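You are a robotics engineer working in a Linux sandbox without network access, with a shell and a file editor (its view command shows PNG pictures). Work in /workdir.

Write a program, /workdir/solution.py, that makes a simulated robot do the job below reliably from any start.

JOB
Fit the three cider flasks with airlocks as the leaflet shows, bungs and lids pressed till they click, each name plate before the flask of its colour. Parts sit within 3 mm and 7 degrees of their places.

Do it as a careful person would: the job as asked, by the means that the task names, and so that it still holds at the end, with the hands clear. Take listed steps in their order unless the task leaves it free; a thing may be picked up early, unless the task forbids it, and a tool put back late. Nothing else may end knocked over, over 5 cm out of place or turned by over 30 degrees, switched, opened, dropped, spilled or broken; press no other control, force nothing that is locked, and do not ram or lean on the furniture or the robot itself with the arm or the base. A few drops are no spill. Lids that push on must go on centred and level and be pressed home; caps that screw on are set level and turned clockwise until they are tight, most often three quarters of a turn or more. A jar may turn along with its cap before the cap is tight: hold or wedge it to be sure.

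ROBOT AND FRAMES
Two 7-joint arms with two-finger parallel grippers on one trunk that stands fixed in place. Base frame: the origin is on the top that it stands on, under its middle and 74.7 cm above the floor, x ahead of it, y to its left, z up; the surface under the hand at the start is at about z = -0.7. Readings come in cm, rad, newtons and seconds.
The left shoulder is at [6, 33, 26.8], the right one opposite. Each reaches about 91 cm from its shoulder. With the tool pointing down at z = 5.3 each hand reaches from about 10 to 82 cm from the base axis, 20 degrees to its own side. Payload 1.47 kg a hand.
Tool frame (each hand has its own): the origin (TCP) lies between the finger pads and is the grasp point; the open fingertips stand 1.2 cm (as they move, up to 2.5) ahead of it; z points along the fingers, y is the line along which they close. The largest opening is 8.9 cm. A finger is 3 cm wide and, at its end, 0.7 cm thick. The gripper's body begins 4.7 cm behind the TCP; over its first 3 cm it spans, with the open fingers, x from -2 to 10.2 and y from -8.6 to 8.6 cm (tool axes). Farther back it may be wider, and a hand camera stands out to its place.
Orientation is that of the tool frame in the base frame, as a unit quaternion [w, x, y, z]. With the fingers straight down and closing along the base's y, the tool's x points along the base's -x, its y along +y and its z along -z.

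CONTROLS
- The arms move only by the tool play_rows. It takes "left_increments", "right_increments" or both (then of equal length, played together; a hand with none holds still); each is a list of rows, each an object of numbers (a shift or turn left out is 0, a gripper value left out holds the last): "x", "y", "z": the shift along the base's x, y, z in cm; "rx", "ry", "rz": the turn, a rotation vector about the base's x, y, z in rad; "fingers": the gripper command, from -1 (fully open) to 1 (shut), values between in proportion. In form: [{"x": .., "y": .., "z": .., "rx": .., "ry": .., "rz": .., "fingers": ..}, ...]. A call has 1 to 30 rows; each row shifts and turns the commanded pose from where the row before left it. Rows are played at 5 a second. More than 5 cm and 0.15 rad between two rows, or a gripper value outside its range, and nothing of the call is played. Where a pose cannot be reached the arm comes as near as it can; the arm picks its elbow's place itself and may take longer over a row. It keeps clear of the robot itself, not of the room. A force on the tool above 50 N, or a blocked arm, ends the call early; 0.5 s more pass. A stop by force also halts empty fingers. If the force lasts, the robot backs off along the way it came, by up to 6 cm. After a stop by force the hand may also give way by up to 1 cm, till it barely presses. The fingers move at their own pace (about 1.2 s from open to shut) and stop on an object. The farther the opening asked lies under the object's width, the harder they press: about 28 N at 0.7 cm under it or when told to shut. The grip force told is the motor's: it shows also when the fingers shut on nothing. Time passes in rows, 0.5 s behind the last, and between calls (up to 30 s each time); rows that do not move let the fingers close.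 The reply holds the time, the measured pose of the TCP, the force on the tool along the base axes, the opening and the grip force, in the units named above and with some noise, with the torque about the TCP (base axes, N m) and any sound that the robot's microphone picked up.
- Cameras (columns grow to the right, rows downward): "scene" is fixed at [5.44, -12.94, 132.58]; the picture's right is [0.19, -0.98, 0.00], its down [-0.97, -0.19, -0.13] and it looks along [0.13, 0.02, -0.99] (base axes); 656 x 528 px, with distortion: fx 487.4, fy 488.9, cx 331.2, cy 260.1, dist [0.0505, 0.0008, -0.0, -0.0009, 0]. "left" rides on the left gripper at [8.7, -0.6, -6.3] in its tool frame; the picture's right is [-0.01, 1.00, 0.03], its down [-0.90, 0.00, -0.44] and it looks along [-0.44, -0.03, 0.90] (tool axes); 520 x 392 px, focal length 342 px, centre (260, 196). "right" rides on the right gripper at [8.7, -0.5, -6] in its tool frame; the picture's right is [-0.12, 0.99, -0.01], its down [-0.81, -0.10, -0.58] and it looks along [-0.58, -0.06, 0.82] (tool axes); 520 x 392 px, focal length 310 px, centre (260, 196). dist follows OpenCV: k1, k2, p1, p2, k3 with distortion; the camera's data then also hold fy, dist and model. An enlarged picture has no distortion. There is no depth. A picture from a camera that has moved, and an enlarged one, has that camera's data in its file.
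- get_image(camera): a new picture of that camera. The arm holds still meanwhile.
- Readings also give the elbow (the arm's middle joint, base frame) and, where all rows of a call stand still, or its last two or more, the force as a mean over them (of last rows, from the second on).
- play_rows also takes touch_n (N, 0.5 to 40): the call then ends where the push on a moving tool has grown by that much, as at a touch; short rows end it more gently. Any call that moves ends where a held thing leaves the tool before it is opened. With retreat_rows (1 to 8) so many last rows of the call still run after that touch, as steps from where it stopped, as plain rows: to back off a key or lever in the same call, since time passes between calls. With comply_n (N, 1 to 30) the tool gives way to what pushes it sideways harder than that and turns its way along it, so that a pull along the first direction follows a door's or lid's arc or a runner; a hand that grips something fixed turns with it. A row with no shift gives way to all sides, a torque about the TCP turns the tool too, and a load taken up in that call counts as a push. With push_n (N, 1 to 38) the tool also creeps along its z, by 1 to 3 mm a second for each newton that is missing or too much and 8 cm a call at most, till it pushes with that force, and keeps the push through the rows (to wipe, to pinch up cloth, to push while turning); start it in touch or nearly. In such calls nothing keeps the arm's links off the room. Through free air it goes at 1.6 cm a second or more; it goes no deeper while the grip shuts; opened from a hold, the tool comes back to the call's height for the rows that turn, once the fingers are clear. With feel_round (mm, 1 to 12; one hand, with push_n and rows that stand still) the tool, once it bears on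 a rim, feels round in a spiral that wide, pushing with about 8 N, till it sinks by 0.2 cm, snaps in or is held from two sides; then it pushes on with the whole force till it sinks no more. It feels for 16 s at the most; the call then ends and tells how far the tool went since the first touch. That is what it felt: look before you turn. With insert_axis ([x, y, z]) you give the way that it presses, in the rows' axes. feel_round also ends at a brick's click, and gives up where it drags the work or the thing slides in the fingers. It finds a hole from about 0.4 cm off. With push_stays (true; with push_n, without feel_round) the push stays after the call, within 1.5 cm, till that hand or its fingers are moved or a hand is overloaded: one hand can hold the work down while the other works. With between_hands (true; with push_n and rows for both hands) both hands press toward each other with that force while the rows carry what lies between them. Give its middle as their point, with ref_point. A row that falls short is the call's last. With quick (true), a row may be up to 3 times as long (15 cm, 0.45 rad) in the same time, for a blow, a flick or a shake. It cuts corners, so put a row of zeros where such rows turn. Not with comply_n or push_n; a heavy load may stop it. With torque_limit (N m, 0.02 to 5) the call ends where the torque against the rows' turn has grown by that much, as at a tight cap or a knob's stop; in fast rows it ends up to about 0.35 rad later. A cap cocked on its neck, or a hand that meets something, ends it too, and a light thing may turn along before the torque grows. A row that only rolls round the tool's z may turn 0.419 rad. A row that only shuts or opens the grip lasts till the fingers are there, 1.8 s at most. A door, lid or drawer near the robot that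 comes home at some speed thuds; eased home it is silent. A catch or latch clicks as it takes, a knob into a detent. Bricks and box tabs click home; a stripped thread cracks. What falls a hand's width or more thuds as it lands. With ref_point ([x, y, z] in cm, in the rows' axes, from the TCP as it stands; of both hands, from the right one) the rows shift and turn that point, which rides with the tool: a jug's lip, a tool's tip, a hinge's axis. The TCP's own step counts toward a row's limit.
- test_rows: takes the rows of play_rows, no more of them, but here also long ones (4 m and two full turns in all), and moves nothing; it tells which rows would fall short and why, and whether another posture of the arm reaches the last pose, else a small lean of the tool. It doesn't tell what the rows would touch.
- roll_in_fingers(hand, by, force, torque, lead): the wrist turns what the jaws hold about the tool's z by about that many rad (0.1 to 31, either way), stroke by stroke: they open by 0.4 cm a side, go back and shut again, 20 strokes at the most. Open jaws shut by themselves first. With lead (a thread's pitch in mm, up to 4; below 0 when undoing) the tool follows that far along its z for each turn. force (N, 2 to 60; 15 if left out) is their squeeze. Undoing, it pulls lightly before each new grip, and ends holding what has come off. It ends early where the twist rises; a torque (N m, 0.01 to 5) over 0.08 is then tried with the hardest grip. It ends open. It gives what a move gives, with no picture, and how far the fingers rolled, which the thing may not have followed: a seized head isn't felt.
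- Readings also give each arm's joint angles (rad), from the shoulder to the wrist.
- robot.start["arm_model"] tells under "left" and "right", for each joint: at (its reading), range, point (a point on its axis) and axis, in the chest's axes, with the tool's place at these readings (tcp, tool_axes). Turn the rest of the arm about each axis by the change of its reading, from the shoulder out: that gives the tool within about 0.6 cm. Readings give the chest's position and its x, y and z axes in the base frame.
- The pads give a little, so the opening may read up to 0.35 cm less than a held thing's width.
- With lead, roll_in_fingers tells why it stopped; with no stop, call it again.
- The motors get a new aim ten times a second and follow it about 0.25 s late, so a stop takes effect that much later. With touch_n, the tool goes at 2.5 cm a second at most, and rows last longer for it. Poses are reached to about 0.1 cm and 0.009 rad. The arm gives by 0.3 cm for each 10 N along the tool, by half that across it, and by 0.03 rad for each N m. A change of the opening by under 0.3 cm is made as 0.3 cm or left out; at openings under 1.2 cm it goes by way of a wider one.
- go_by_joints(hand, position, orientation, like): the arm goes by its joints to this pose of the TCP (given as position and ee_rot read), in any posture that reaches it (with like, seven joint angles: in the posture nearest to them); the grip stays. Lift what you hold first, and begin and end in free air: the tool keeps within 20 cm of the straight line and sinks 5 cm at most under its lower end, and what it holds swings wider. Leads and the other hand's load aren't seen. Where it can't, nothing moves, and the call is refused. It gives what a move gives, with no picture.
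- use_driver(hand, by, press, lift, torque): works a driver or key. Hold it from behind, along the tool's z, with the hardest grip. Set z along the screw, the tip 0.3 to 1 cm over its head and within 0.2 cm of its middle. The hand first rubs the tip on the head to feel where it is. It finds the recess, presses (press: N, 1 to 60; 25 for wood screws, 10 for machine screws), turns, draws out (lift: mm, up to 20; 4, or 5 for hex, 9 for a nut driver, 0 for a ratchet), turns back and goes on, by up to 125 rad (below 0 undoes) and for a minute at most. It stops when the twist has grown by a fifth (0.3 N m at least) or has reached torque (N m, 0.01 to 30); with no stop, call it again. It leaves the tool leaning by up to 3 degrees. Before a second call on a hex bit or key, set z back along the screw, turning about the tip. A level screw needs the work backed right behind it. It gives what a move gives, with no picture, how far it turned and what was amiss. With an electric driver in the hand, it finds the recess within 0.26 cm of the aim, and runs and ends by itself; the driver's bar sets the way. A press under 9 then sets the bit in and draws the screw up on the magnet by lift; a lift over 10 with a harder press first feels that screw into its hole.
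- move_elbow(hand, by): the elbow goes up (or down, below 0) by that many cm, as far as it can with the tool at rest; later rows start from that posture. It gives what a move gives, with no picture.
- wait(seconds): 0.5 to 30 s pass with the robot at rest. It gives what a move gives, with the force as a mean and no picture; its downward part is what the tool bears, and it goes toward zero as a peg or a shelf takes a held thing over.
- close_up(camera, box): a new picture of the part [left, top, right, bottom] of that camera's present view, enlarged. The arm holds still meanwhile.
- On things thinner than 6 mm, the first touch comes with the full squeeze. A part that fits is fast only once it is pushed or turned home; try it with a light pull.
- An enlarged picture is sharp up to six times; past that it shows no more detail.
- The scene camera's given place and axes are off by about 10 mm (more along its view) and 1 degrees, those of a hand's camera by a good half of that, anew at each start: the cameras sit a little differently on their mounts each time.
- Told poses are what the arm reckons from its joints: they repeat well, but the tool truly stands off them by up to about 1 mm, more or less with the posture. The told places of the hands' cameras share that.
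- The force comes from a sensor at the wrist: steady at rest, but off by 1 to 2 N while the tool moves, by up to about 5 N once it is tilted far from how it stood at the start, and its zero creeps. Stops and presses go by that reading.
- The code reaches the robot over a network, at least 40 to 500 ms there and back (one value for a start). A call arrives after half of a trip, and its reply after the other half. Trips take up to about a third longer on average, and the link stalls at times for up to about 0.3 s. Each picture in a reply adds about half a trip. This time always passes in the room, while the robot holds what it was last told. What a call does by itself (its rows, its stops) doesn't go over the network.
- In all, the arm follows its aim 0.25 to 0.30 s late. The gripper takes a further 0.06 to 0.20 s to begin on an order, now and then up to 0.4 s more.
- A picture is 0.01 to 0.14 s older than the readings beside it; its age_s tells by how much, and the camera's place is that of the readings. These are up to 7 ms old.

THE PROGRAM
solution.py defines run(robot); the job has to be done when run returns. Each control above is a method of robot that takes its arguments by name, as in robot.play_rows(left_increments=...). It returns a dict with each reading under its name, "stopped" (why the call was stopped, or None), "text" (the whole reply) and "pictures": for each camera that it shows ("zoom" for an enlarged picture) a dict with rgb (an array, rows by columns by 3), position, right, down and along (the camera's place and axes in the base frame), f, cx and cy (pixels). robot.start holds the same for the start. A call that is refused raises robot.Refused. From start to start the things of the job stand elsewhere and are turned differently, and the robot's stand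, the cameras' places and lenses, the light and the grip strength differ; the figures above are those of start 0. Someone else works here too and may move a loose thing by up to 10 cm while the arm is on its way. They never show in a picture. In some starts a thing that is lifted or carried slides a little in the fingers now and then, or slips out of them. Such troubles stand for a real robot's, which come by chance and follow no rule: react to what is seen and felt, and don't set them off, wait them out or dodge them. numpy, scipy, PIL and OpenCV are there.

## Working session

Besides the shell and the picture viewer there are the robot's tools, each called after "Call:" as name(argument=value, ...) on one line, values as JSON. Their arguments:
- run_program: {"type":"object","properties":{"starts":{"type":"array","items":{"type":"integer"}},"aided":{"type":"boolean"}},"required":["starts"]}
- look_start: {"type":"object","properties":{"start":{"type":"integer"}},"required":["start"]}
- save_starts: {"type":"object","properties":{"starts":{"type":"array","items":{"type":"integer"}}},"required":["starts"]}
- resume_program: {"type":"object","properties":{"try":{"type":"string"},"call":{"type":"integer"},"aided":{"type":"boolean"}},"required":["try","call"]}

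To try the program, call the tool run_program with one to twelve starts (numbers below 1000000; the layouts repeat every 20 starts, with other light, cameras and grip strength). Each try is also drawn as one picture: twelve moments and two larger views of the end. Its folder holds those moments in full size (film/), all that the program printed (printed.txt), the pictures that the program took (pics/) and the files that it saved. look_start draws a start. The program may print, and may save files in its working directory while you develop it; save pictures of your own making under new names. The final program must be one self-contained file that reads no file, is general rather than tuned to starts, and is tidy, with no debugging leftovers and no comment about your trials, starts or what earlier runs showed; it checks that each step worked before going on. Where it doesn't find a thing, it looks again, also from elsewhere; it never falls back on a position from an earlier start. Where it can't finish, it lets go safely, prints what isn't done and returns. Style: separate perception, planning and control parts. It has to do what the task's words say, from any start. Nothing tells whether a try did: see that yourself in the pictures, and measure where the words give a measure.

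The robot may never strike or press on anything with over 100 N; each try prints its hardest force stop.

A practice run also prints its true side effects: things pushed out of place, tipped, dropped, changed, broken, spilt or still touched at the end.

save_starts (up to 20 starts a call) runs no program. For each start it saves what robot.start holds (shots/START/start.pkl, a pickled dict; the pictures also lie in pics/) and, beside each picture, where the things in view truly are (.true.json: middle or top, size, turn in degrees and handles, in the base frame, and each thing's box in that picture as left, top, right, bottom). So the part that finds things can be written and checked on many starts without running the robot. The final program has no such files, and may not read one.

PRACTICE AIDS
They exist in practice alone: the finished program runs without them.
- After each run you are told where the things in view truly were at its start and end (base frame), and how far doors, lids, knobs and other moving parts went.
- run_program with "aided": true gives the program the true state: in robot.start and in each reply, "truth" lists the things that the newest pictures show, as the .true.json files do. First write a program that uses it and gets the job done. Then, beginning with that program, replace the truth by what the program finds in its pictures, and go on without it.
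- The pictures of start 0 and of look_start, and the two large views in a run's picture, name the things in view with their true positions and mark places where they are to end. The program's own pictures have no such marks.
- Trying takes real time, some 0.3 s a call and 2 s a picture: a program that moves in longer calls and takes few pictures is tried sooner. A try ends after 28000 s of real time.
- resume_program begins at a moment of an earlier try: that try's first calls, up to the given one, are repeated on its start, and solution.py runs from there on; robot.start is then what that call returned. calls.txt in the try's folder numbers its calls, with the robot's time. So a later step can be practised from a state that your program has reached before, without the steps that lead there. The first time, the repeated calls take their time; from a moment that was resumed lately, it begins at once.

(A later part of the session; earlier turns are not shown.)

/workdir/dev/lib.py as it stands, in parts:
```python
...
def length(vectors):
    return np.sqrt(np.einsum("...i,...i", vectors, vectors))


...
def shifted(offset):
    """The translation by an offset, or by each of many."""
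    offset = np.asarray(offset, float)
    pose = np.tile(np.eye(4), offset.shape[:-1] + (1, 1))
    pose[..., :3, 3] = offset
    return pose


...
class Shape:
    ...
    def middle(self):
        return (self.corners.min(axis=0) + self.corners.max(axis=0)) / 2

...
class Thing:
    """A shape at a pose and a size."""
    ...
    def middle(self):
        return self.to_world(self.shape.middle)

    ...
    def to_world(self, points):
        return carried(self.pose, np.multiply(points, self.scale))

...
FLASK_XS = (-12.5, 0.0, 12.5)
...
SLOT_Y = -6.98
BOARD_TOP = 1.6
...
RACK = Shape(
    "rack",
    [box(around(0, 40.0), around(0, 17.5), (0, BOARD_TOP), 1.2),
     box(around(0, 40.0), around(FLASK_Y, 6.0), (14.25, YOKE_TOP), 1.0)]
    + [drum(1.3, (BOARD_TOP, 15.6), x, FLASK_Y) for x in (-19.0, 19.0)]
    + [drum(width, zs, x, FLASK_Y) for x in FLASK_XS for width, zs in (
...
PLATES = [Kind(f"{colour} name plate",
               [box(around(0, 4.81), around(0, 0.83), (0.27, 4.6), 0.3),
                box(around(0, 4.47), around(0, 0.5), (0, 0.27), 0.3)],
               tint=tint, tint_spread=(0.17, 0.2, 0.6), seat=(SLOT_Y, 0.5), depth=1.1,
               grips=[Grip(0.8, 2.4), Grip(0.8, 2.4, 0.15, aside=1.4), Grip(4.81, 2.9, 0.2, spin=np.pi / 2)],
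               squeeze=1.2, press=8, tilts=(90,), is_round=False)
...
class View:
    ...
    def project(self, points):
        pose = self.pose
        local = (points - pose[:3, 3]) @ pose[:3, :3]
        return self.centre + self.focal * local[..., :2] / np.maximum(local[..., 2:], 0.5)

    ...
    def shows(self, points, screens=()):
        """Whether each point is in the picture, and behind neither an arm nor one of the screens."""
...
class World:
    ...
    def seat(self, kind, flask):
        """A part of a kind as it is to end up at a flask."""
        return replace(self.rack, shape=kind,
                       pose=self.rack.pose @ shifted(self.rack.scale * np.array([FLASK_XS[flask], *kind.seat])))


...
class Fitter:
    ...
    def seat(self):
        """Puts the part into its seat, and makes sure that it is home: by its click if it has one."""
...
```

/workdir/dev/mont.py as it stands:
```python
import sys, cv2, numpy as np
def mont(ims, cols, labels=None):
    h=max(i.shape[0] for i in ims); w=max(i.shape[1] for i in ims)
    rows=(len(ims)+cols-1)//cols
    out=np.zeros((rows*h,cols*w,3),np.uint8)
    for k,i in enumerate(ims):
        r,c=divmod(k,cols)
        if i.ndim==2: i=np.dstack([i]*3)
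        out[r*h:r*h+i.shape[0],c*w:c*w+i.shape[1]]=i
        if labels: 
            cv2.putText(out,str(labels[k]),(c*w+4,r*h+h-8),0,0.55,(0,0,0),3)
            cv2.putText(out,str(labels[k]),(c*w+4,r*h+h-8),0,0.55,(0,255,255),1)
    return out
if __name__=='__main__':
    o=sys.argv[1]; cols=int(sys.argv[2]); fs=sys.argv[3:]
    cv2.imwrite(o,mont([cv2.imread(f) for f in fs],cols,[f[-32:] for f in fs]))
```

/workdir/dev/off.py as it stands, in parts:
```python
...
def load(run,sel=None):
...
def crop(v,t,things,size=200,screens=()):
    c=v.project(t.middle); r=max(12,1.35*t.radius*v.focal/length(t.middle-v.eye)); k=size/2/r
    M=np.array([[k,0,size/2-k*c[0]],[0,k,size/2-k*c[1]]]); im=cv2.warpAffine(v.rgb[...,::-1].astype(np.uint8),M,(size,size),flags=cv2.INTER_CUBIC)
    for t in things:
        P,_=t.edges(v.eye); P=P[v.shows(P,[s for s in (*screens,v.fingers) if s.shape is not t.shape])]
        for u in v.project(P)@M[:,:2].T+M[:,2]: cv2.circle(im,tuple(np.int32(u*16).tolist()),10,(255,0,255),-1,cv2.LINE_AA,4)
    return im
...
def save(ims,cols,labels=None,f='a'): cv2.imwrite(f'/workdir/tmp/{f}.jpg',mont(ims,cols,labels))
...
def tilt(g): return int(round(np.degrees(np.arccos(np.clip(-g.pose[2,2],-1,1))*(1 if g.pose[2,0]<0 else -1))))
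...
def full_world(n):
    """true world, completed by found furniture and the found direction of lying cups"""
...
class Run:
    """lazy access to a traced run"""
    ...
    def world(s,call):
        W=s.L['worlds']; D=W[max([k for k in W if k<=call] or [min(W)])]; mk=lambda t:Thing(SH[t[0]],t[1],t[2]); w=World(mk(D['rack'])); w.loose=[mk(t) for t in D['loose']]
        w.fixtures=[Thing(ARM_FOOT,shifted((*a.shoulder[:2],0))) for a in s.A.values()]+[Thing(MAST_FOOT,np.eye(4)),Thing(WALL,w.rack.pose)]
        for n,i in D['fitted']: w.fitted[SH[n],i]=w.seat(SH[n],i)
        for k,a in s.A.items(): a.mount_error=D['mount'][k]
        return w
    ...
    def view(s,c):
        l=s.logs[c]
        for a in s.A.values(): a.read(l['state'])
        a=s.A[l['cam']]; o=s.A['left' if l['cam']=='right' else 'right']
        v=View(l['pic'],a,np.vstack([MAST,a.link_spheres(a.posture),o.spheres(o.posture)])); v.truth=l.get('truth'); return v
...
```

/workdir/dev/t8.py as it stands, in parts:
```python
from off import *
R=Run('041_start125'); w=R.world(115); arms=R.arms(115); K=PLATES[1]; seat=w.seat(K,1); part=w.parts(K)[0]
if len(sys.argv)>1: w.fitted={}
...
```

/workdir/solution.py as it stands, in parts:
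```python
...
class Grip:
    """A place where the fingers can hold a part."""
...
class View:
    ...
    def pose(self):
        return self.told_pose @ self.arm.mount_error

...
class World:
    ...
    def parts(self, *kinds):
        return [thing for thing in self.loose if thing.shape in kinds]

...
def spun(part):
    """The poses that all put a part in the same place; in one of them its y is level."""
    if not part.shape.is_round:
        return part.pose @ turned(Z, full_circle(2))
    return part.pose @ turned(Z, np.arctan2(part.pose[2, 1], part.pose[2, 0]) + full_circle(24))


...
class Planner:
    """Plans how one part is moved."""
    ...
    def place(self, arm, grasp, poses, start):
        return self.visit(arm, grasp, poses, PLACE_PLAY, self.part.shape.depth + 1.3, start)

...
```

View /workdir/runs/047_start145/film.png

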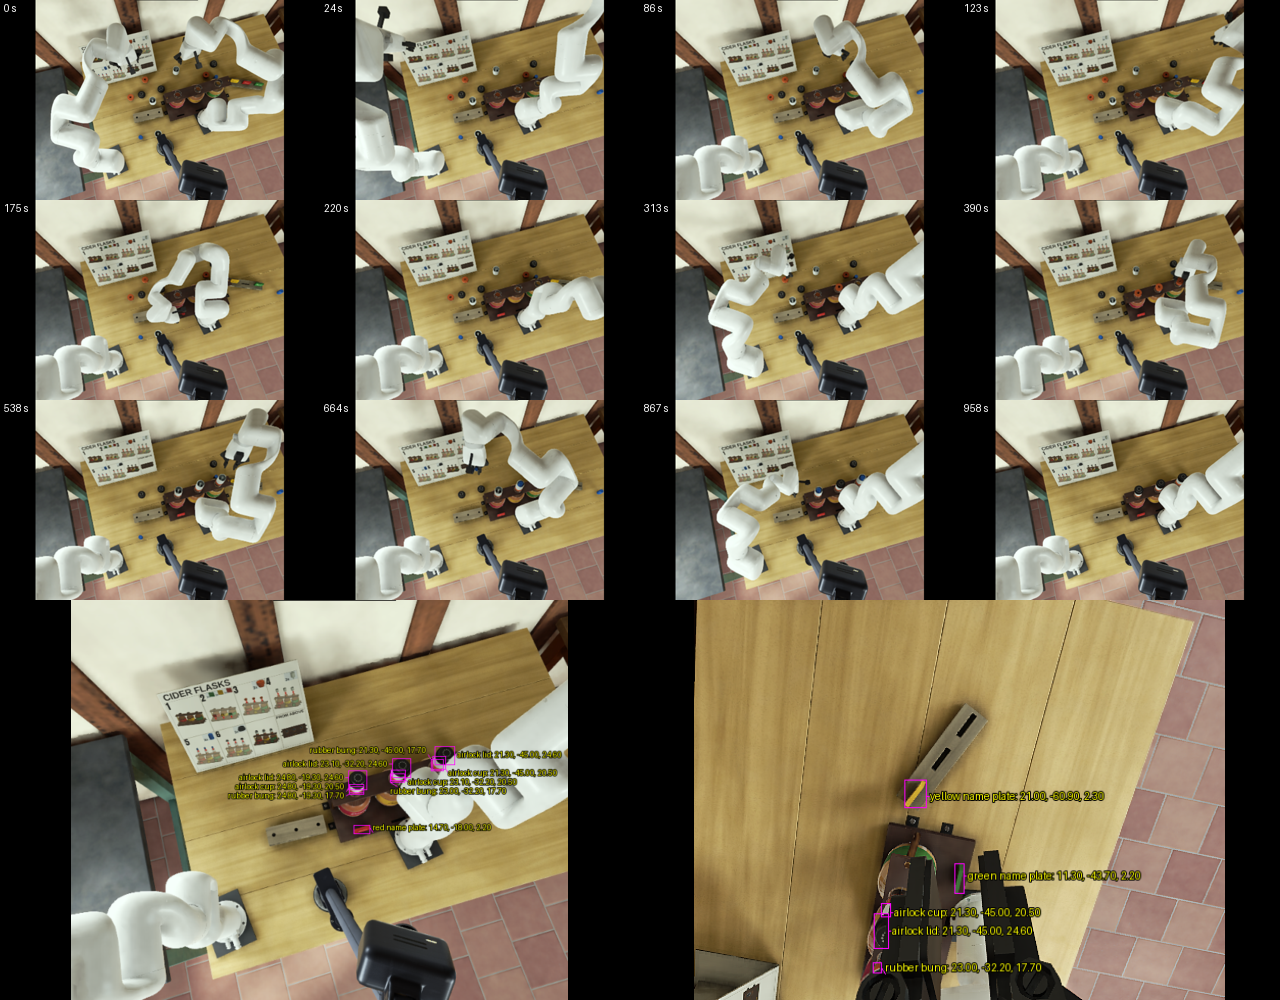

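```bash
cd /workdir/dev; ls -lt | head -70; cat selfdata.py | head -60
```

```text
total 368
-rw-r--r-- 1 agent agent 124051 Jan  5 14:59 lib.py
-rw-r--r-- 1 agent agent    383 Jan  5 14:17 t1.py
-rw-r--r-- 1 agent agent   1468 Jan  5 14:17 release.py
-rw-r--r-- 1 agent agent   2352 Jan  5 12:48 t2.py
-rw-r--r-- 1 agent agent   1069 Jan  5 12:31 rest_test.py
-rw-r--r-- 1 agent agent    863 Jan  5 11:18 t3.py
-rw-r--r-- 1 agent agent   1767 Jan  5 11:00 liddrop.py
drwxr-xr-x 2 agent agent   4096 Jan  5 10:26 __pycache__
-rw-r--r-- 1 agent agent   4626 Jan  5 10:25 trace_dev.py
-rw-r--r-- 1 agent agent   1070 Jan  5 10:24 unused.py
-rw-r--r-- 1 agent agent   1156 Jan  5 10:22 t8.py
-rw-r--r-- 1 agent agent   1635 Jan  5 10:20 seated_test.py
-rw-r--r-- 1 agent agent    559 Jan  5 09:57 t7.py
-rw-r--r-- 1 agent agent   2956 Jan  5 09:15 x_drop.py
-rw-r--r-- 1 agent agent    729 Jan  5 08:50 t6.py
-rw-r--r-- 1 agent agent   1760 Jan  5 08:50 shift_test.py
-rw-r--r-- 1 agent agent   1495 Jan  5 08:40 x_fling.py
-rw-r--r-- 1 agent agent    842 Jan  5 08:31 cc.py
-rw-r--r-- 1 agent agent   1518 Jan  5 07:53 mock.py
-rw-r--r-- 1 agent agent    894 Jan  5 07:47 t5.py
-rw-r--r-- 1 agent agent   1044 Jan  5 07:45 t4.py
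-rw-r--r-- 1 agent agent   1227 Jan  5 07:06 centre_test.py
-rw-r--r-- 1 agent agent   1447 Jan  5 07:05 centre_cases.py
-rw-r--r-- 1 agent agent   1281 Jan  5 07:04 lidpress.py
-rw-r--r-- 1 agent agent    825 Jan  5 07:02 bells.py
-rwxr-xr-x 1 agent agent    314 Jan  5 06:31 odd.sh
-rw-r--r-- 1 agent agent   1035 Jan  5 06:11 dry.py
-rwxr-xr-x 1 agent agent    533 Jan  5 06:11 tr.sh
-rw-r--r-- 1 agent agent    462 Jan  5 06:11 prep.py
-rw-r--r-- 1 agent agent   2667 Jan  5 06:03 drop_test.py
-rw-r--r-- 1 agent agent   1883 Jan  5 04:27 held_test.py
-rw-r--r-- 1 agent agent    877 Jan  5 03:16 near_test.py
-rw-r--r-- 1 agent agent   7754 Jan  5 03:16 off.py
-rw-r--r-- 1 agent agent    252 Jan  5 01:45 x_dev.py
-rw-r--r-- 1 agent agent   2164 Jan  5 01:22 rec.py
-rw-r--r-- 1 agent agent   3352 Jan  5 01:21 x_toss.py
-rw-r--r-- 1 agent agent   1022 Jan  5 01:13 dry2.py
-rw-r--r-- 1 agent agent   1490 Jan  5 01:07 flip_test.py
-rw-r--r-- 1 agent agent    904 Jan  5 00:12 plan_test.py
-rw-r--r-- 1 agent agent    570 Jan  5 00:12 selfdata.py
-rw-r--r-- 1 agent agent   2047 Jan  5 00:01 x_self.py
-rw-r--r-- 1 agent agent   2125 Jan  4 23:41 dims.py
-rw-r--r-- 1 agent agent    901 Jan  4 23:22 furn_test.py
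-rw-r--r-- 1 agent agent   1347 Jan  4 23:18 find_test.py
-rw-r--r-- 1 agent agent    133 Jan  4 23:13 ims.py
-rw-r--r-- 1 agent agent   1750 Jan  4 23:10 why.py
-rw-r--r-- 1 agent agent    981 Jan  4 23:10 plan_test2.py
-rw-r--r-- 1 agent agent   3182 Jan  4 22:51 x_mech.py
-rwxr-xr-x 1 agent agent    340 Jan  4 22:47 par.sh
-rw-r--r-- 1 agent agent   2111 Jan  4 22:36 x_survey.py
-rw-r--r-- 1 agent agent    927 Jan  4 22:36 gbj.py
-rw-r--r-- 1 agent agent   2036 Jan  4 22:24 ba.py
-rw-r--r-- 1 agent agent   1956 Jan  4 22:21 x_calib.py
-rw-r--r-- 1 agent agent    350 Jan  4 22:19 ed.py
-rw-r--r-- 1 agent agent    358 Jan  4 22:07 build.py
-rw-r--r-- 1 agent agent    442 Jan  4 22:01 show.py
-rw-r--r-- 1 agent agent   5271 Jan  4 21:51 kin0.py
-rw-r--r-- 1 agent agent   1621 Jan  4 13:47 lay.py
-rw-r--r-- 1 agent agent    716 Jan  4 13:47 mont.py
from off import *
st,O=pickle.load(open('/workdir/runs/017_start98/self.pkl','rb')); A={s:Arm(s,st) for s in('left','right')}; D=pickle.load(open('/workdir/data/self.pkl','rb'))
joints = np.concatenate([[joint] * len(row) for joint, row in LINKS])
HIT=[]; FREE=[]
for d in D:
    if d['k']>3 and len(d['Q'])>=min(d['k'],26)-1:
        FREE+=[(d['side'],q) for q in d['Q'][:-1][::-2]]
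        if d['why'] and 'body' in d['why']:
            f=np.clip(1-d['short']/length((d['P'][-1]-d['P'][-2])[:3,3]),-.5,1); HIT.append((d['side'],d['Q'][-2]+f*(d['Q'][-1]-d['Q'][-2])))
```

```bash
cd /workdir; cat runs/017*/printed.txt | cut -c1-220 | head -70; cat dev/off.py
```

```text
{'stopped': None, 'text': 'every row is in reach', 'every row is in reach': '', 'truth': [{'name': 'airlock cup', 'centre': [47.9, -5.1, 3.4], 'size': [4.1, 4.1, 7.6], 'yaw': 129.0, 'tilt': 0, 'foot_top_z': [-0.3, 7.2]},
{'stopped': None, 'text': "right hand would fall short: row 18, 19, 20, 21, 22, 23, 24, 25, 26 (row 18: the arm would meet the robot's body; short by 0.9 cm and 0.0 rad; no clear posture reaches the last pose from here)"
{'stopped': None, 'text': "right hand would fall short: row 20, 21, 22, 23, 24, 25, 26 (row 20: the arm would meet the robot's body; short by 1.3 cm and 0.0 rad; no clear posture reaches the last pose from here)", 'right
239 188.7717182636261
480 361.31942915916443
693 538.6696124076843
import sys,pickle,time,glob,re; sys.path.insert(0,'/workdir/dev')
from lib import *
import lib
from mont import mont
np.set_printoptions(suppress=True,precision=2,linewidth=170)
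def load(run,sel=None):
    L=pickle.load(open(run+'/log.pkl','rb')); A={s:Arm(s,L['start']) for s in('left','right')}; V=[]; T={}
    for i,l in enumerate(L['log']):
        if sel is not None and i not in sel: continue
        for a in A.values(): a.read(l['state'])
        a=A[l['cam']]; o=A['left' if l['cam']=='right' else 'right']
        v=View(l['pic'],a,np.vstack([MAST,a.link_spheres(a.posture),o.spheres(o.posture)])); v.tag=l['tag']; v.truth=l.get('truth'); v.state=l['state']; V.append(v)
        for t in l.get('truth') or []: T[t['name'],tuple(np.round(t['centre'][:2]))]=t
    return A,V,list(T.values())
def draw(v,things,screens=(),k=1,mask=False):
    im=cv2.resize(v.rgb[...,::-1].astype(np.uint8),None,fx=k,fy=k,interpolation=cv2.INTER_CUBIC if k>1 else cv2.INTER_AREA)
    if mask: cv2.drawContours(im,cv2.findContours(cv2.resize(np.uint8(np.isfinite(v.robot_distance)),None,fx=k,fy=k),1,1)[0],-1,(255,255,0),1)
    for t in things:
        if t is None: continue
        if not any(s.spacing for s in t.shape.solids): P=t.to_world(np.linspace((-100,0,0),(100,0,0),200))
        else: P,_=t.edges(v.eye)
        P=P[v.shows(P,[s for s in screens if s is not t])]
        for u in (v.project(P)+.5)*k-.5: cv2.circle(im,tuple(np.int32(u*16).tolist()),12 if k>1 else 8,(255,0,255),-1,cv2.LINE_AA,4)
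    return im
def crop(v,t,things,size=200,screens=()):
    c=v.project(t.middle); r=max(12,1.35*t.radius*v.focal/length(t.middle-v.eye)); k=size/2/r
    M=np.array([[k,0,size/2-k*c[0]],[0,k,size/2-k*c[1]]]); im=cv2.warpAffine(v.rgb[...,::-1].astype(np.uint8),M,(size,size),flags=cv2.INTER_CUBIC)
    for t in things:
        P,_=t.edges(v.eye); P=P[v.shows(P,[s for s in (*screens,v.fingers) if s.shape is not t.shape])]
        for u in v.project(P)@M[:,:2].T+M[:,2]: cv2.circle(im,tuple(np.int32(u*16).tolist()),10,(255,0,255),-1,cv2.LINE_AA,4)
    return im
def err(a): s,t=difference(np.eye(4),a.mount_error); return np.r_[s,np.degrees(t)]
def yaw(t): return np.degrees(np.arctan2(t.pose[1,0],t.pose[0,0]))
def save(ims,cols,labels=None,f='a'): cv2.imwrite(f'/workdir/tmp/{f}.jpg',mont(ims,cols,labels))
NAMES={'airlock cup':CUP,'airlock bell':BELL,'rubber bung':BUNG,'airlock lid':LID,'red name plate':PLATES[0],'yellow name plate':PLATES[1],'green name plate':PLATES[2],'slotted block':BLOCK,'airlock rest':REST}
SCALES={0:1.065,1:.923,2:.981,3:.959,4:1.013,5:1.032,6:.933,7:.928,8:.959,9:1.076,10:.928,11:1.004,12:.946,13:1.047,14:1.0,15:1.043,16:1.0,17:.975,18:.969,19:1.004}
def true_things(T,s):
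    out=[]
    for t in T:
        if t['name'] in NAMES and t['tilt']<3:
            out.append(Thing(NAMES[t['name']],shifted((*t['centre'][:2],t['foot_top_z'][0]))@turned(Z,np.radians(t['yaw'])),s))
    return out
def surveys(): return sorted(glob.glob('/workdir/runs/01[234]_*'),key=lambda r:int(r.split('start')[-1])%20)
def thing_of(t,s,table):
    n=t['name']; Y_=turned(Z,np.radians(t['yaw']))
    if n=='leaflet': return Thing(LEAFLET,shifted((*t['centre'][:2],table))@Y_@shifted((0,-t['size'][1]/2,0)),t['size'][0]/43)
    sh=NAMES[n]
    return Thing(sh,shifted(t['centre'])@Y_@turned(X,np.radians(t['tilt']))@shifted(-s*sh.middle),s)
def true_world(n,run=None):
    A,V,T=load(run or surveys()[n]); P,s,E=pickle.load(open('/workdir/data/racks.pkl','rb'))[n]
    for k in A: A[k].mount_error=E[k]
    w=World(Thing(RACK,P,s)); w.fixtures=[Thing(WALL,P),Thing(MAST_FOOT,np.eye(4))]+[Thing(ARM_FOOT,shifted((*a.shoulder[:2],0))) for a in A.values()]
    dz=w.table-np.median([t['foot_top_z'][0] for t in T if 'plate' not in t['name']])
    for t in T:
        th=thing_of(t,s,w.table-dz); th.pose=shifted(dz*Z)@th.pose; w.loose.append(th)
    return w,A,V
def tilt(g): return int(round(np.degrees(np.arccos(np.clip(-g.pose[2,2],-1,1))*(1 if g.pose[2,0]<0 else -1))))
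SH={s.name:s for s in (RACK,BLOCK,REST,LEAFLET,ARM_FOOT,WALL,*KINDS)}
def full_world(n):
    """true world, completed by found furniture and the found direction of lying cups"""
    w,A,V=true_world(n)
    for name,P,s in pickle.load(open(f'/workdir/data/found{n}.pkl','rb')):
        t=Thing(SH[name],P,s)
        if t.shape not in KINDS and w.missing(t.shape) and (n,t.shape)!=(14,REST): w.loose.append(t)
        for p in w.parts(CUP):
            if t.shape is CUP and not is_upright(p) and length(p.middle-t.middle)<1.5 and p.pose[:3,2]@P[:3,2]<0: p.pose=shifted(p.middle)@turned(Z,np.pi)@shifted(-p.middle)@p.pose
    for a in A.values(): a.parking=parking(w,a)
    return w,A,V
SH[MAST_FOOT.name]=MAST_FOOT
def replay(run,call):
    """world as last dumped before a call, the arms, and the views by call number"""
    run=glob.glob(f'/workdir/runs/{run}*')[0]; L=pickle.load(open(run+'/log.pkl','rb')); A,V,_=load(run); W=L['worlds']; D=W[max([k for k in W if k<=call] or [min(W)])]
    mk=lambda t:Thing(SH[t[0]],t[1],t[2]); w=World(mk(D['rack'])); w.loose=[mk(t) for t in D['loose']]
    w.fixtures=[Thing(ARM_FOOT,shifted((*a.shoulder[:2],0))) for a in A.values()]+[Thing(MAST_FOOT,np.eye(4)),Thing(WALL,w.rack.pose)]
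    for n,i in D['fitted']: w.fitted[SH[n],i]=w.seat(SH[n],i)
    st=[c[2] for c in L['calls'][:call] if 'left_position' in c[2]][-1]
    for k,a in A.items(): a.mount_error=D['mount'][k]; a.parking=parking(w,a); a.read(st)
    return w,A,{int(v.tag[1:]):v for v in V},L
def calls(L,a,b):
    for i in range(a,b+1):
        n,k,r=L['calls'][i-1]
        if n=='get_image' or isinstance(r,str): print(i,n,r if isinstance(r,str) else ''); continue
        h=k.get('hand') or ('left' if 'left_increments' in k else 'right'); rows=k.get(h+'_increments',[])
        print(i,n[:4],h[0],len(rows),np.array([sum(x.get(c,0) for x in rows) for c in 'xyz']),{a:b for a,b in k.items() if a in('touch_n','push_n')},'t',r['t'],r[h+'_position'],'F',r[h+'_force'],'w',r[h+'_gripper_width'],r[h+'_gripper_force'],(r['stopped'] or '')[:90],r.get('heard',''))
def tl(p): return int(round(np.degrees(np.arccos(p.pose[2,2].clip(-1,1)))))
class Run:
    """lazy access to a traced run"""
    def __init__(s,run):
        s.dir=glob.glob(f'/workdir/runs/{run}*')[0]; s.L=L=pickle.load(open(s.dir+'/log.pkl','rb')); s.txt=open(s.dir+'/printed.txt').read()
        s.A={k:Arm(k,L['start']) for k in('left','right')}; s.logs={int(l['tag'][1:]):l for l in L['log']}
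    def world(s,call):
        W=s.L['worlds']; D=W[max([k for k in W if k<=call] or [min(W)])]; mk=lambda t:Thing(SH[t[0]],t[1],t[2]); w=World(mk(D['rack'])); w.loose=[mk(t) for t in D['loose']]
        w.fixtures=[Thing(ARM_FOOT,shifted((*a.shoulder[:2],0))) for a in s.A.values()]+[Thing(MAST_FOOT,np.eye(4)),Thing(WALL,w.rack.pose)]
        for n,i in D['fitted']: w.fitted[SH[n],i]=w.seat(SH[n],i)
        for k,a in s.A.items(): a.mount_error=D['mount'][k]
        return w
    def arms(s,call):
        w=s.world(call); st=[c[2] for c in s.L['calls'][:call] if 'left_position' in c[2]][-1]
        for a in s.A.values(): a.parking=parking(w,a); a.read(st)
        return list(s.A.values())
    def view(s,c):
        l=s.logs[c]
        for a in s.A.values(): a.read(l['state'])
        a=s.A[l['cam']]; o=s.A['left' if l['cam']=='right' else 'right']
        v=View(l['pic'],a,np.vstack([MAST,a.link_spheres(a.posture),o.spheres(o.posture)])); v.truth=l.get('truth'); return v
    def pics(s,cs,cols=3,k=.8): save([cv2.resize(s.logs[c]['pic']['rgb'][...,::-1],None,fx=k,fy=k,interpolation=cv2.INTER_AREA) for c in cs],cols,cs)
    def lines(s,name): return [(int(m[1]),SH[m[2]],np.array(m[3].split(),float),int(m[4])) for m in re.finditer(rf'^ *(\d+) +\d+ {name} (.*?)@\[(.*?)\]/(\d+)',s.txt,re.M)]
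```

```bash
cd /workdir/dev; cat x_self.py; cat rec.py; cat trace_dev.py; cat prep.py; python - <<'EOF'
from off import *
R=pickle.load(open('/workdir/data/racks.pkl','rb'))
for n in range(20):
    P,s,E=R[n]; r=Thing(RACK,P,s); out=[]
    for x in FLASK_XS:
        p=r.to_world(np.array([x,SLOT_Y,BOARD_TOP])); out.append(min(length(p[:2]-(6,y)) for y in(33,-33)))
    print(n,np.round(out,1),round(P[2,3],2),round(s,3))
EOF
```

```text
def run(robot):
    import sys,pickle,time; sys.path.insert(0,'/workdir/dev')
    from rec import Rec, watchdog
    watchdog(900); t0=time.time()
    w=World(); d=Driver(robot,w); s=Scout(d); s.locate_rack(); w.fixtures=[Thing(WALL,w.rack.pose)]
    for a in d.arms: a.parking=parking(w,a)
    L,R=d.arms; rng=np.random.default_rng(0); out=[]
    try:
        for a,heading in ((R,40),(R,0),(L,40)):
            q=np.array([np.radians(heading),-.3,0,1.7,0,np.pi-1.4,0]); d.bring(a,q); o=d.other(a); t1=time.time()
            for i in range(900):
                if time.time()-t1>170: break
                c=[a.shoulder,np.zeros(3),o.shoulder][0 if heading==0 else rng.choice(3,p=(.1,.6,.3))]*(1,1,0)
                u=level_direction(np.array(rng.uniform(-1.7,1.7))); z=rng.choice([3,3,5,10,20])
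                tilt=rng.choice([0,0,.26,.5,.7,1.0]); 
                Rm=turned(np.cross(Z,level_direction(np.arctan2(u[1],u[0])+np.array(rng.uniform(-1.6,1.6)))),tilt)@turned(Z,rng.uniform(-2.8,2.8))@a.tool; Rm[:3,3]=0
                if rng.random()<.6: A_=shifted(c+26*u+z*Z)@Rm; B_=shifted(c+2*u+z*Z)@Rm
                else: r=rng.uniform(7,18); B_=shifted(c+r*u+3*Z)@Rm; A_=shifted(8*u)@B_@shifted(-22*Z)
                mid=A_.copy(); mid[2,3]=35
                P=[a.tool,mid,A_]+[nudged(A_,(B_-A_)[:3,3]*k/24,np.zeros(3)) for k in range(1,25)]
                Q=a.follow(a.posture,straight_line(P[0],P[1],3)+straight_line(P[1],P[2],3))
                if Q is None or a.slack(Q).min()<.05: continue
                rows=[dict(zip(("x","y","z","rx","ry","rz"),np.concatenate(difference(*p)).tolist())) for p in itertools.pairwise(P)]
                try: r=robot.test_rows(**{a.side+'_increments':rows})
                except robot.Refused as e: print(e); continue
                out.append(dict(side=a.side,q=a.posture,oq=o.posture,P=P,qa=Q[-1],text=r['text']))
                if len(out)<4: print({k:v for k,v in r.items()})
            print(len(out),time.time()-t0)
    finally: pickle.dump((robot.start,out),open('self.pkl','wb'))
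import pickle, time, numpy as np, cv2
def watchdog(sec):
    import signal, faulthandler
    def h(*a): raise KeyboardInterrupt('watchdog')
    try: signal.signal(signal.SIGALRM,h); signal.alarm(int(sec))
    except ValueError: pass
    faulthandler.dump_traceback_later(sec+60,exit=True,file=open('watchdog.txt','w'))
class Rec:
    """records every call and reply"""
    def __init__(s,r):
        s.r=r; s.start=r.start; s.Refused=r.Refused; s.calls=[]; s.last=r.start; s.log=[]; s.wall=0; s.t0=time.time(); s.resumed=None
        if r.start.get('t',1)>0.5:
            s.resumed=R=pickle.load(open('/workdir/tmp/resume.pkl','rb')); s.calls=[('old',{},'')]*R['call']
            s.start={**R['start'],**s.wait(seconds=0.5)}; s.start['pictures']={c:s.get_image(camera=c)['pictures'][c] for c in('left','right')}
    def __getattr__(s,n):
        def f(**k):
            t=time.time()
            try: r=getattr(s.r,n)(**k)
            except s.Refused as e:
                print('  # refused',n,e); s.calls.append((n,k,str(e))); raise
            finally: s.wall+=time.time()-t
            s.calls.append((n,k,r))
            if 'left_position' in r: s.last=r
            if n=='go_by_joints':
                q=np.array(r[k['hand']+'_joint angles'])
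                if abs(q-k['like']).max()>0.12 or r['stopped']: print('  # joints off',len(s.calls),k['hand'],np.round(k['like'],2),q.round(2),r['stopped'])
            if n=='play_rows' and r['stopped'] and 'as was asked' not in r['stopped']: print('  # stop',len(s.calls),r['stopped'][:150])
            if r.get('heard'): print('  # heard',len(s.calls),r['heard'])
            for p in (r.get('pictures') or {}).values():
                s.log.append(dict(cam=k['camera'],tag=f'c{len(s.calls)}',pic=p,state={a:b for a,b in s.last.items() if a not in('pictures','text')},truth=r.get('truth')))
            return r
        return f
    def save(s):
        print(f'  # calls {len(s.calls)} pics {len(s.log)} sim {s.last["t"]:.0f} robot wall {s.wall:.0f} own {time.time()-s.t0-s.wall:.0f}')
        pickle.dump(dict(start=s.start,log=s.log,calls=s.calls,worlds=s.__dict__.get('worlds')),open('log.pkl','wb'))
"""prints what the program does; G = the program's globals"""
import numpy as np, time, functools, pickle
def install(G,robot):
    np.set_printoptions(suppress=True,precision=2,linewidth=200)
    Thing,Visit,diff=G['Thing'],G['Visit'],G['difference']
    def fmt(x):
        if isinstance(x,Thing): return f'{x.shape.name}@{x.middle}/{np.degrees(np.arccos(np.clip(x.pose[2,2],-1,1))):.0f}'
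        if isinstance(x,G['Arm']): return x.side[0]
        if isinstance(x,Visit): return f'goal{x.goal[:3,3]}'
        if isinstance(x,G['Transfer']): return f"{x.pick.arm.side} {fmt(x.part)} w{x.grasp.width:.1f} tilt {np.degrees(np.arccos(-x.pick.goal[2,2].clip(-1,1))):.0f}->{np.degrees(np.arccos(-x.place.goal[2,2].clip(-1,1))):.0f} seat {bool(x.seat)}"
        if isinstance(x,G['Shape']): return x.name
        if isinstance(x,np.ndarray): return str(x[:3,3] if x.shape==(4,4) else x)
        if isinstance(x,float): return f'{x:.2f}'
        if isinstance(x,dict): return '{'+', '.join(f'{fmt(k)}:{fmt(v)}' for k,v in x.items())+'}'
        if isinstance(x,(list,tuple)): return '['+' '.join(filter(None,map(fmt,x)))+']'
        return str(x) if isinstance(x,(bool,int,str,np.bool_,type(None))) else ''
    def stamp(): return f'{len(robot.calls):4d} {robot.last["t"]:4.0f}'
    def wrap(owner,name,show=None):
        f=owner[name] if isinstance(owner,dict) else getattr(owner,name)
        def g(*a,**k):
            t=time.process_time(); r=f(*a,**k); t=time.process_time()-t
            print(stamp(),name,show(r,*a,**k) if show else fmt(r),f'({t:.0f}s)' if t>2 else '',flush=True); return r
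        owner.__setitem__(name,g) if isinstance(owner,dict) else setattr(owner,name,g)
    def truth(th):
        T=robot.log[-1].get('truth') or []
        T=[t for t in T if t['name'].endswith(th.shape.name)]
        if not T: return ''
        t=min(T,key=lambda t:np.linalg.norm(t['centre']-th.middle)); return f" err{th.middle-t['centre']}/{t['tilt']}"
    def dump(w,arms):
        s=lambda t:(t.shape.name,t.pose,t.scale)
        robot.worlds[len(robot.calls)]=dict(rack=s(w.rack),loose=[s(t) for t in w.loose],fitted=[(k.name,i) for k,i in w.fitted],mount={a.side:a.mount_error for a in arms})
    robot.worlds={}
    wrap(G,'find_rack'); wrap(G,'match_plates'); wrap(G,'calibrate',lambda r,l,V,s,**k:f'{r.pose[:3,3]} {r.scale:.3f} {G["support"](r,V,s):.2f}')
    wrap(G,'take_stock',lambda r,w,V:f'views {len(V)} missing {[(s.name,w.missing(s)) for s in G["KINDS"]+G["FURNITURE"] if w.missing(s)]} doubt {fmt(r)}')
    wrap(G,'next_transfer',lambda r,w,arms,seat:(dump(w,arms),f'======== {fmt(r)}')[1])
    wrap(G,'follow_up',lambda r,w,v,p:f'{fmt(p)}{truth(p)} share {G["share_shown"](p,[v],w.screens()):.2f} like {G["likeness"](p,[v],w):.2f} losses {len(w.losses)}')
    wrap(G,'find_held',lambda r,p,v:f'moved {(r.middle-p.middle)@v.tool[:3,:3]} {np.degrees(np.linalg.norm(diff(p.pose,r.pose)[1])):.1f}deg{truth(r)}')
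    wrap(G,'find_standing',lambda r,p,v,w:f'moved {(r.middle-p.middle)@p.pose[:3,:3]}{truth(r)}')
    wrap(G,'rack_offset',lambda r,v,w,s:f'{G["carried"](r,s.middle)-s.middle}')
    wrap(G,'find_seated',lambda r,s,v,w:f'{r and r.middle-s.middle}{r and fmt(r).split("]")[1]}{r and truth(r)}')
    wrap(G['Scout'],'look_at',lambda r,s,t,*a:f'{t} {[(v.arm.side,v.eye) for v in r]}')
    wrap(G['Driver'],'sink',lambda r,d,a,g,f:f'{f} -> {r:.2f} side {(a.tool-g)[:2,3]} clicks {d.clicks}')
    wrap(G['Driver'],'set_fingers',lambda r,d,a,o:f'{o:.2f} -> {a.opening:.2f} {robot.last[a.side+"_gripper_force"]}')
    wrap(G['Driver'],'centre',lambda r,d,a,g:f'{G["carried"](a.tool,a.load.middle)-G["carried"](g,a.load.middle)}')
    for n in ('insert','insert_edge_on','press_home'): wrap(G['Fitter'],n,lambda r,f,*a:f'{fmt(r)} clicks {f.driver.clicks}')
    wrap(G,'has_stayed',lambda r,p,v,w:f'{r}')
    if robot.resumed and robot.resumed['world']:
        D=robot.resumed['world']; SH={s.name:s for s in [G['RACK']]+G['FURNITURE']+G['KINDS']}; mk=lambda t:Thing(SH[t[0]],t[1],t[2])
        def survey(s):
            w=s.world; w.rack=mk(D['rack']); w.loose=[mk(t) for t in D['loose']]
            w.fixtures=[Thing(G['ARM_FOOT'],G['shifted'](a.shoulder*(1,1,0))) for a in s.arms]+[Thing(G['MAST_FOOT'],np.eye(4)),Thing(G['WALL'],w.rack.pose)]
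            for n,i in D['fitted']: w.fitted[SH[n],i]=w.seat(SH[n],i)
            for a in s.arms: a.mount_error=D['mount'][a.side]; a.parking=G['parking'](w,a)
            return G['PLATES']
        G['Scout'].survey=survey; fill=G['Job'].fill
        G['Job'].fill=lambda j,*a:fill(j,*a) if len(j.world.fitted)<len(D['fitted'])+robot.resumed['more'] else None
"""python dev/prep.py RUN CALL [N]: prepares a resume with the logged world; it stops after N more parts are fitted"""
import sys,glob,pickle
L=pickle.load(open(glob.glob(f'/workdir/runs/{sys.argv[1]}*')[0]+'/log.pkl','rb')); c=int(sys.argv[2]); W=L['worlds'] or {}; k=max([k for k in W if k<=c],default=None)
pickle.dump(dict(start=L['start'],call=c,world=W.get(k),more=int((sys.argv+[99])[3])),open('/workdir/tmp/resume.pkl','wb')); print('world from call',k)
0 [30.4 25.  26.1] -0.65 1.066
1 [46.2 36.2 27.6] -0.84 0.926
2 [19.2 12.2 15.1] -0.54 0.983
3 [19.3 13.4 16.6] -0.13 0.96
4 [26.  20.8 22.6] -0.42 1.011
5 [17.4  7.3 11.7] -0.72 1.031
6 [28.6 24.  24.6] -0.33 0.937
7 [31.4 27.  27.2] -0.89 0.931
8 [28.7 37.6 28.8] -0.31 0.957
9 [26.2 26.6 33. ] -0.2 1.082
10 [45.2 35.5 27.4] -0.5 0.928
11 [51.2 40.6 31.5] -0.05 1.009
12 [23.8 19.4 21.5] -0.4 0.944
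13 [16.9 20.5 30.1] -0.72 1.055
14 [28.3 24.4 26.5] -0.6 1.004
15 [25.2 19.7 22. ] -0.31 1.047
16 [15.   5.3 11.9] -0.7 0.998
17 [29.4 22.5 21.1] -1.04 0.978
18 [29.8 24.4 24.4] -0.13 0.965
19 [21.6 14.4 16.3] -0.84 1.006
```

```bash
cd /workdir/dev; python - <<'EOF'
from off import *
ims=[];lab=[]
for run in ('041_start125','046_start96'):
    R=Run(run); w=R.world(200); t=w.seat(PLATES[1],1); c=[]
    for k in R.logs:
        v=R.view(k); u=v.project(t.middle)
        if 30<u[0]<490 and 30<u[1]<360 and v.shows(t.middle[None],[w.rack,v.fingers])[0]: c.append((length(v.eye-t.middle),k))
    for d,k in sorted(c)[:4]:
        v=R.view(k); big=replace(t,scale=t.scale*2.2,pose=shifted(-3.5*Z)@t.pose)
        ims.append(crop(v,big,[t],320)); lab.append(f'{run[-3:]} {k} {d:.0f}')
save(ims,4,lab)
EOF
```

```text
(no output)
```

View /workdir/tmp/a.jpg

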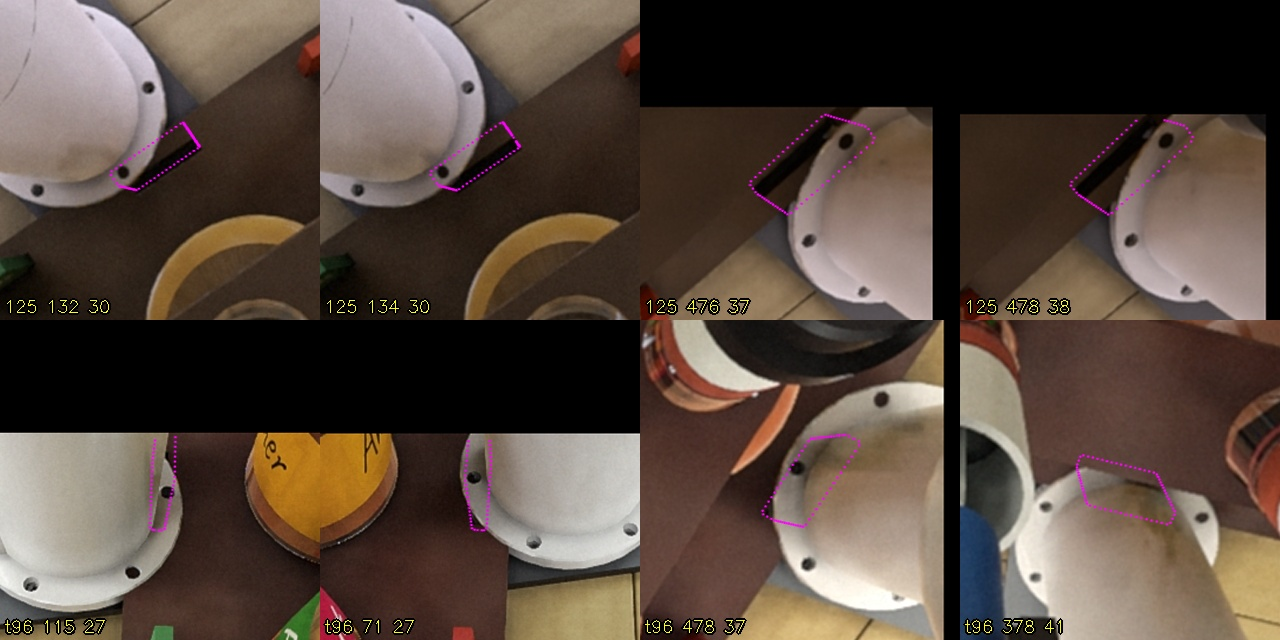

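```bash
cd /workdir/dev; df -h /workdir | tail -1; cat > l5.py <<'EOF'
from off import *
w,A,V=full_world(5); arms=list(A.values()); K=PLATES[1]; seat=w.seat(K,1); part=w.parts(K)[0]
print(seat.middle,seat.pose[:3,0],part.middle)
for aside,low in ((1.4,2.4),(2.2,2.4),(2.9,2.4),(3.3,1.5),(3.6,1.5)):
    K.grips=[Grip(0.8,low,aside=aside)]
    P=Planner(w,arms,part)
    for off in (1.0,1.4,1.8,2.2):
        poses=shifted(-off*seat.pose[:3,0]+K.depth*seat.scale*Z)@spun(seat); t=time.time()
        ok=[(a.side[0],tilt(g),round(v.cost,1),bool(P.pick_here(a,g))) for a,g in P.holds if (v:=P.place(a,g,poses,a.posture))]
        print(aside,low,off,' '.join(f'{a}{b}:{c}{"" if d else "!"}' for a,b,c,d in ok),round(time.time()-t))
EOF
timeout 560 python l5.py
```

```text
/dev/vda        252G  6.0G   76G   8% /
[ 12.97 -30.69   2.17] [-0.13 -0.99  0.  ] [ 21.2  -61.     2.28]
1.4 2.4 1.0  0
1.4 2.4 1.4  0
1.4 2.4 1.8  0
1.4 2.4 2.2  0
2.2 2.4 1.0  0
2.2 2.4 1.4  0
2.2 2.4 1.8  0
2.2 2.4 2.2  0
2.9 2.4 1.0  0
2.9 2.4 1.4  0
2.9 2.4 1.8  0
2.9 2.4 2.2  0
3.3 1.5 1.0  0
3.3 1.5 1.4  0
3.3 1.5 1.8  0
3.3 1.5 2.2  0
3.6 1.5 1.0  0
3.6 1.5 1.4  0
3.6 1.5 1.8  0
3.6 1.5 2.2  0
```

```bash
cd /workdir; cat src/28_near.py; grep -n "class World" -A75 src/2*.py | cut -d- -f3-
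```

```text
# ======================================================================================
# Perception: close looks
# ======================================================================================


def second_thoughts(part, like, view, world):
    """A part and its likeness, or another account of it that fits a close view clearly better."""
    rivals = dict(accounts(part.shape, part.middle, [view], world))
    askew, askew_like = propped_up([part, *rivals], [view], world)
    doubt = 1.5 if is_upright(part) and not world.has_loss_near(part.middle) else 1.15
    best = max([(part, 1.15 * like), *rivals.items(), (askew, askew_like / doubt)], key=lambda pair: pair[1])[0]
    return best, likeness(best, [view], world)


def follow_up(world, view, wanted):
    """Corrects a wanted part and the things near it by a fresh view, and forgets those that are gone."""
    colour_chances(view, world)
    for thing in sorted(world.loose, key=view.zoom, reverse=True):
        needed = 0.25 if thing is wanted else 0.7
        if view.zoom(thing) > 10 and share_shown(thing, [view], world.screens()) > needed:
            is_part = thing.shape in KINDS
            can_turn = not (is_part and thing.shape.is_round and abs(thing.pose[2, 2]) > 0.8)
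            seen, score = best_fit([thing], [view], world.screens(), sliding(0.4, 0.25 / thing.radius * can_turn))
            seen = right_way_round(seen, [view]) if thing is wanted else seen
            score = likeness(seen, [view], world) if is_part else score
            if thing is wanted and score < SURE_LIKENESS:
                seen, score = second_thoughts(seen, score, view, world.without(thing))
            if score < LEAST_LIKENESS:
                world.lose(thing)
            elif is_part:
                thing.pose = seen.pose


def has_stayed(part, view, world):
    """Whether a part is, for all that a view shows, where it was seen a moment ago."""
    if share_shown(part, [view], world.screens()) < 0.25:
        return True
    colour_chances(view, world)
    seen, _ = best_fit([part], [view], world.screens(), sliding(0.3))
    return length(seen.middle - part.middle) < 0.6 and likeness(seen, [view], world) > LEAST_LIKENESS / 2


def squeezed(part, view):
    """A held part as it looks: the fingers flatten a rubber bung."""
    if part.shape is not BUNG:
        return part
    closing = inverse(part.pose) @ view.tool[:, 1]
    flattening = 1 - (view.arm.opening + PAD_GIVE) / np.ptp(part.corners @ view.tool[:3, 1])
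    return replace(part, shape=BUNG.carried(np.eye(4) - flattening * np.outer(closing, closing)))


def find_held(part, view):
    """A part in the fingers, which may have slid or swung from where it was taken.

    The simplest account that fits is preferred. The size of a hard round part tells its distance, too.
    """
    if view.arm.opening < EDGE_ON_WIDTH:
        return part
    x, y, z = view.tool[:3, :3].T
    model, across = squeezed(part, view), unit(np.cross(y, part.middle - view.eye))
    steady, score = best_fit([model], [view], (), freedom([0.15 * across, 0.1 * y], 0.002 * np.eye(3)))
    slid, slid_score = best_fit([model], [view], (), freedom([0.6 * x, 0.1 * y, 0.6 * z], 0.002 * np.eye(3)))
    swung, swung_score = best_fit([model, slid], [view], (), freedom([0.6 * x, 0.1 * y, 0.6 * z], [0.2 * y]))
    has_slid = slid_score > 1.2 * score or abs((steady.middle - model.middle) @ across) > 0.2
    held = slid if has_slid and slid_score > 0.95 * score else steady
    held = swung if swung_score > 1.2 * max(score, slid_score) else held
    if part.shape in (CUP, BELL, LID):
        held = settle(held, [view], (), freedom(0.3 * np.eye(3)), (2.5, 1.5, 1.2, 1.0))
    return replace(part, pose=held.pose)


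def assembly(world):
    """The rack and what has been fitted to it, as one thing; the bells are hidden in their cups."""
    shapes = [RACK] + [kind.carried(shifted((FLASK_XS[flask], *kind.seat)))
                       for kind, flask in world.fitted if kind is not BELL]
    whole = Shape("assembly", [solid for shape in shapes for solid in shape.solids],
                  [mark for shape in shapes for mark in shape.marks])
    return replace(world.rack, shape=whole)


def find_standing(plate, view, world):
    """A plate that is known to stand upright between the fingers, but not how far along them."""
    colour_chances(view, world)
    along, across, _ = plate.pose[:3, :3].T
    guesses = [replace(plate, pose=shifted(shift * along) @ plate.pose) for shift in (0.0, -0.8, 0.8)]
    return best_fit(guesses, [view], (), freedom([0.5 * along, 0.1 * across]))[0]


def find_seated(seat, view, world):
    """The part that a view shows at or next to a seat, or None. In doubt it stands upright."""
    colour_chances(view, world)
    offset = rack_offset(view, world, seat)
    expected = [replace(seat, pose=offset @ seat.pose)]
    part, score = best_fit(expected, [view], world.screens(), sliding(0.25))
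    if seat.shape is not BELL:  # of which too little is in view to tell its height or tilt
        cocked, cocked_score = best_fit(expected, [view], world.screens(), freedom(0.3 * np.eye(3), 0.15 * np.eye(3)))
        part = cocked if cocked_score > 1.25 * score else part
    if likeness(part, [view], world) > LEAST_LIKENESS:
        return replace(part, pose=inverse(offset) @ part.pose)
    return None


def rack_offset(view, world, part):
    """The motion that takes the rack from where it is thought to be to where a view shows it behind a part.

    For a bell or a lid, only its cup counts. Down at the plates, too little is in view to tell the height.
    """
    if part.shape in (BELL, LID):
        cups = [world.seat(CUP, flask) for flask in range(len(FLASK_XS))]
        landmark, free = min(cups, key=lambda cup: length(cup.middle - part.middle)), sliding(0.2)
    else:
        landmark = assembly(world)
        free = freedom(0.2 * np.eye(3), 0.004 * np.eye(3)) if part.shape in AIRLOCK else sliding(0.15, 0.004)
    return fit(landmark, [view], [part, *world.fixtures], free).pose @ inverse(landmark.pose)


src/25_finding.py:10:class World:
    """What is known of the bench and the things on it."""

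    rack: Thing = None
    fixtures: list = field(default_factory=list)
    loose: list = field(default_factory=list)
    fitted: dict = field(default_factory=dict)  # by kind and flask
    losses: list = field(default_factory=list)  # places where something has gone missing

    @property
    def table(self):
        return self.rack.pose[2, 3] if self.rack else -0.5

    def over_bench(self, points):
        """Whether each point is over the bench and clear of its borders."""
        offsets = np.abs(carried(inverse(self.rack.pose), points) - BENCH.middle)
        return np.all(offsets[..., :2] < BENCH.solids[0].half[:2] - 3, axis=-1)

    def bench_grid(self, pitch):
        """Points on the bench, clear of its borders."""
        (left, front, _), (right, back, _) = BENCH.corners.min(axis=0) + 4, BENCH.corners.max(axis=0) - 4
        x, y = np.meshgrid(np.arange(left, right + 1, pitch), np.arange(front, back + 1, pitch))
        return carried(self.rack.pose, np.stack([x, y, 0 * x], axis=-1))

    def floor_at(self, spot):
        """The height of the bench at a spot, or that of the low thing which stands there."""
        heights = self.table + np.arange(0, 6, 0.1)
        column = spot * (1, 1, 0) + np.outer(heights + 0.05, Z)
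        room = np.min([thing.distance(column) for thing in [self.rack, *self.parts(BLOCK, REST)]], axis=0)
        return heights[np.argmax(room > 0)]

    def things(self, but=()):
        known = [self.rack, *self.fixtures, *self.loose, *self.fitted.values()]
        return [thing for thing in known if thing and thing not in but]

    def screens(self):
        """The things that can hide something on the bench."""
        return [thing for thing in self.things() if thing.shape is not WALL]

    def parts(self, *kinds):
        return [thing for thing in self.loose if thing.shape in kinds]

    def missing(self, shape):
        """How many things of a shape have yet to be found."""
        return (len(FLASK_XS) if shape in AIRLOCK else 1) - sum(thing.shape is shape for thing in self.things())

    def without(self, thing):
        return replace(self, loose=[other for other in self.loose if other is not thing])

    def admit(self, things):
        """Takes in things, in their order, as long as any of their shape are missing."""
        for thing in things:
            if self.missing(thing.shape) and thing not in self.loose:
                self.loose.append(thing)

    def lose(self, thing):
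        self.loose = self.without(thing).loose
        self.losses.append(np.append(thing.middle[:2], self.table + 2))

    def has_loss_near(self, spot):
        return any(length(spot - loss) < 20 for loss in self.losses)

    def seat(self, kind, flask):
        """A part of a kind as it is to end up at a flask."""
        return replace(self.rack, shape=kind,
                       pose=self.rack.pose @ shifted(self.rack.scale * np.array([FLASK_XS[flask], *kind.seat])))


def mean_of_views(layers, weights):
    """A weighted mean that fades where no view has any weight."""
    return sum(layer * weight for layer, weight in zip(layers, weights)) / (sum(weights) + np.float32(1))


def peaks_of(scores, count, apart):
    """Rows and columns of the highest cells that have no higher one near them."""
    tops = np.argwhere((scores >= cv2.dilate(scores, np.ones((apart, apart), np.uint8))) & (scores > 0))
```

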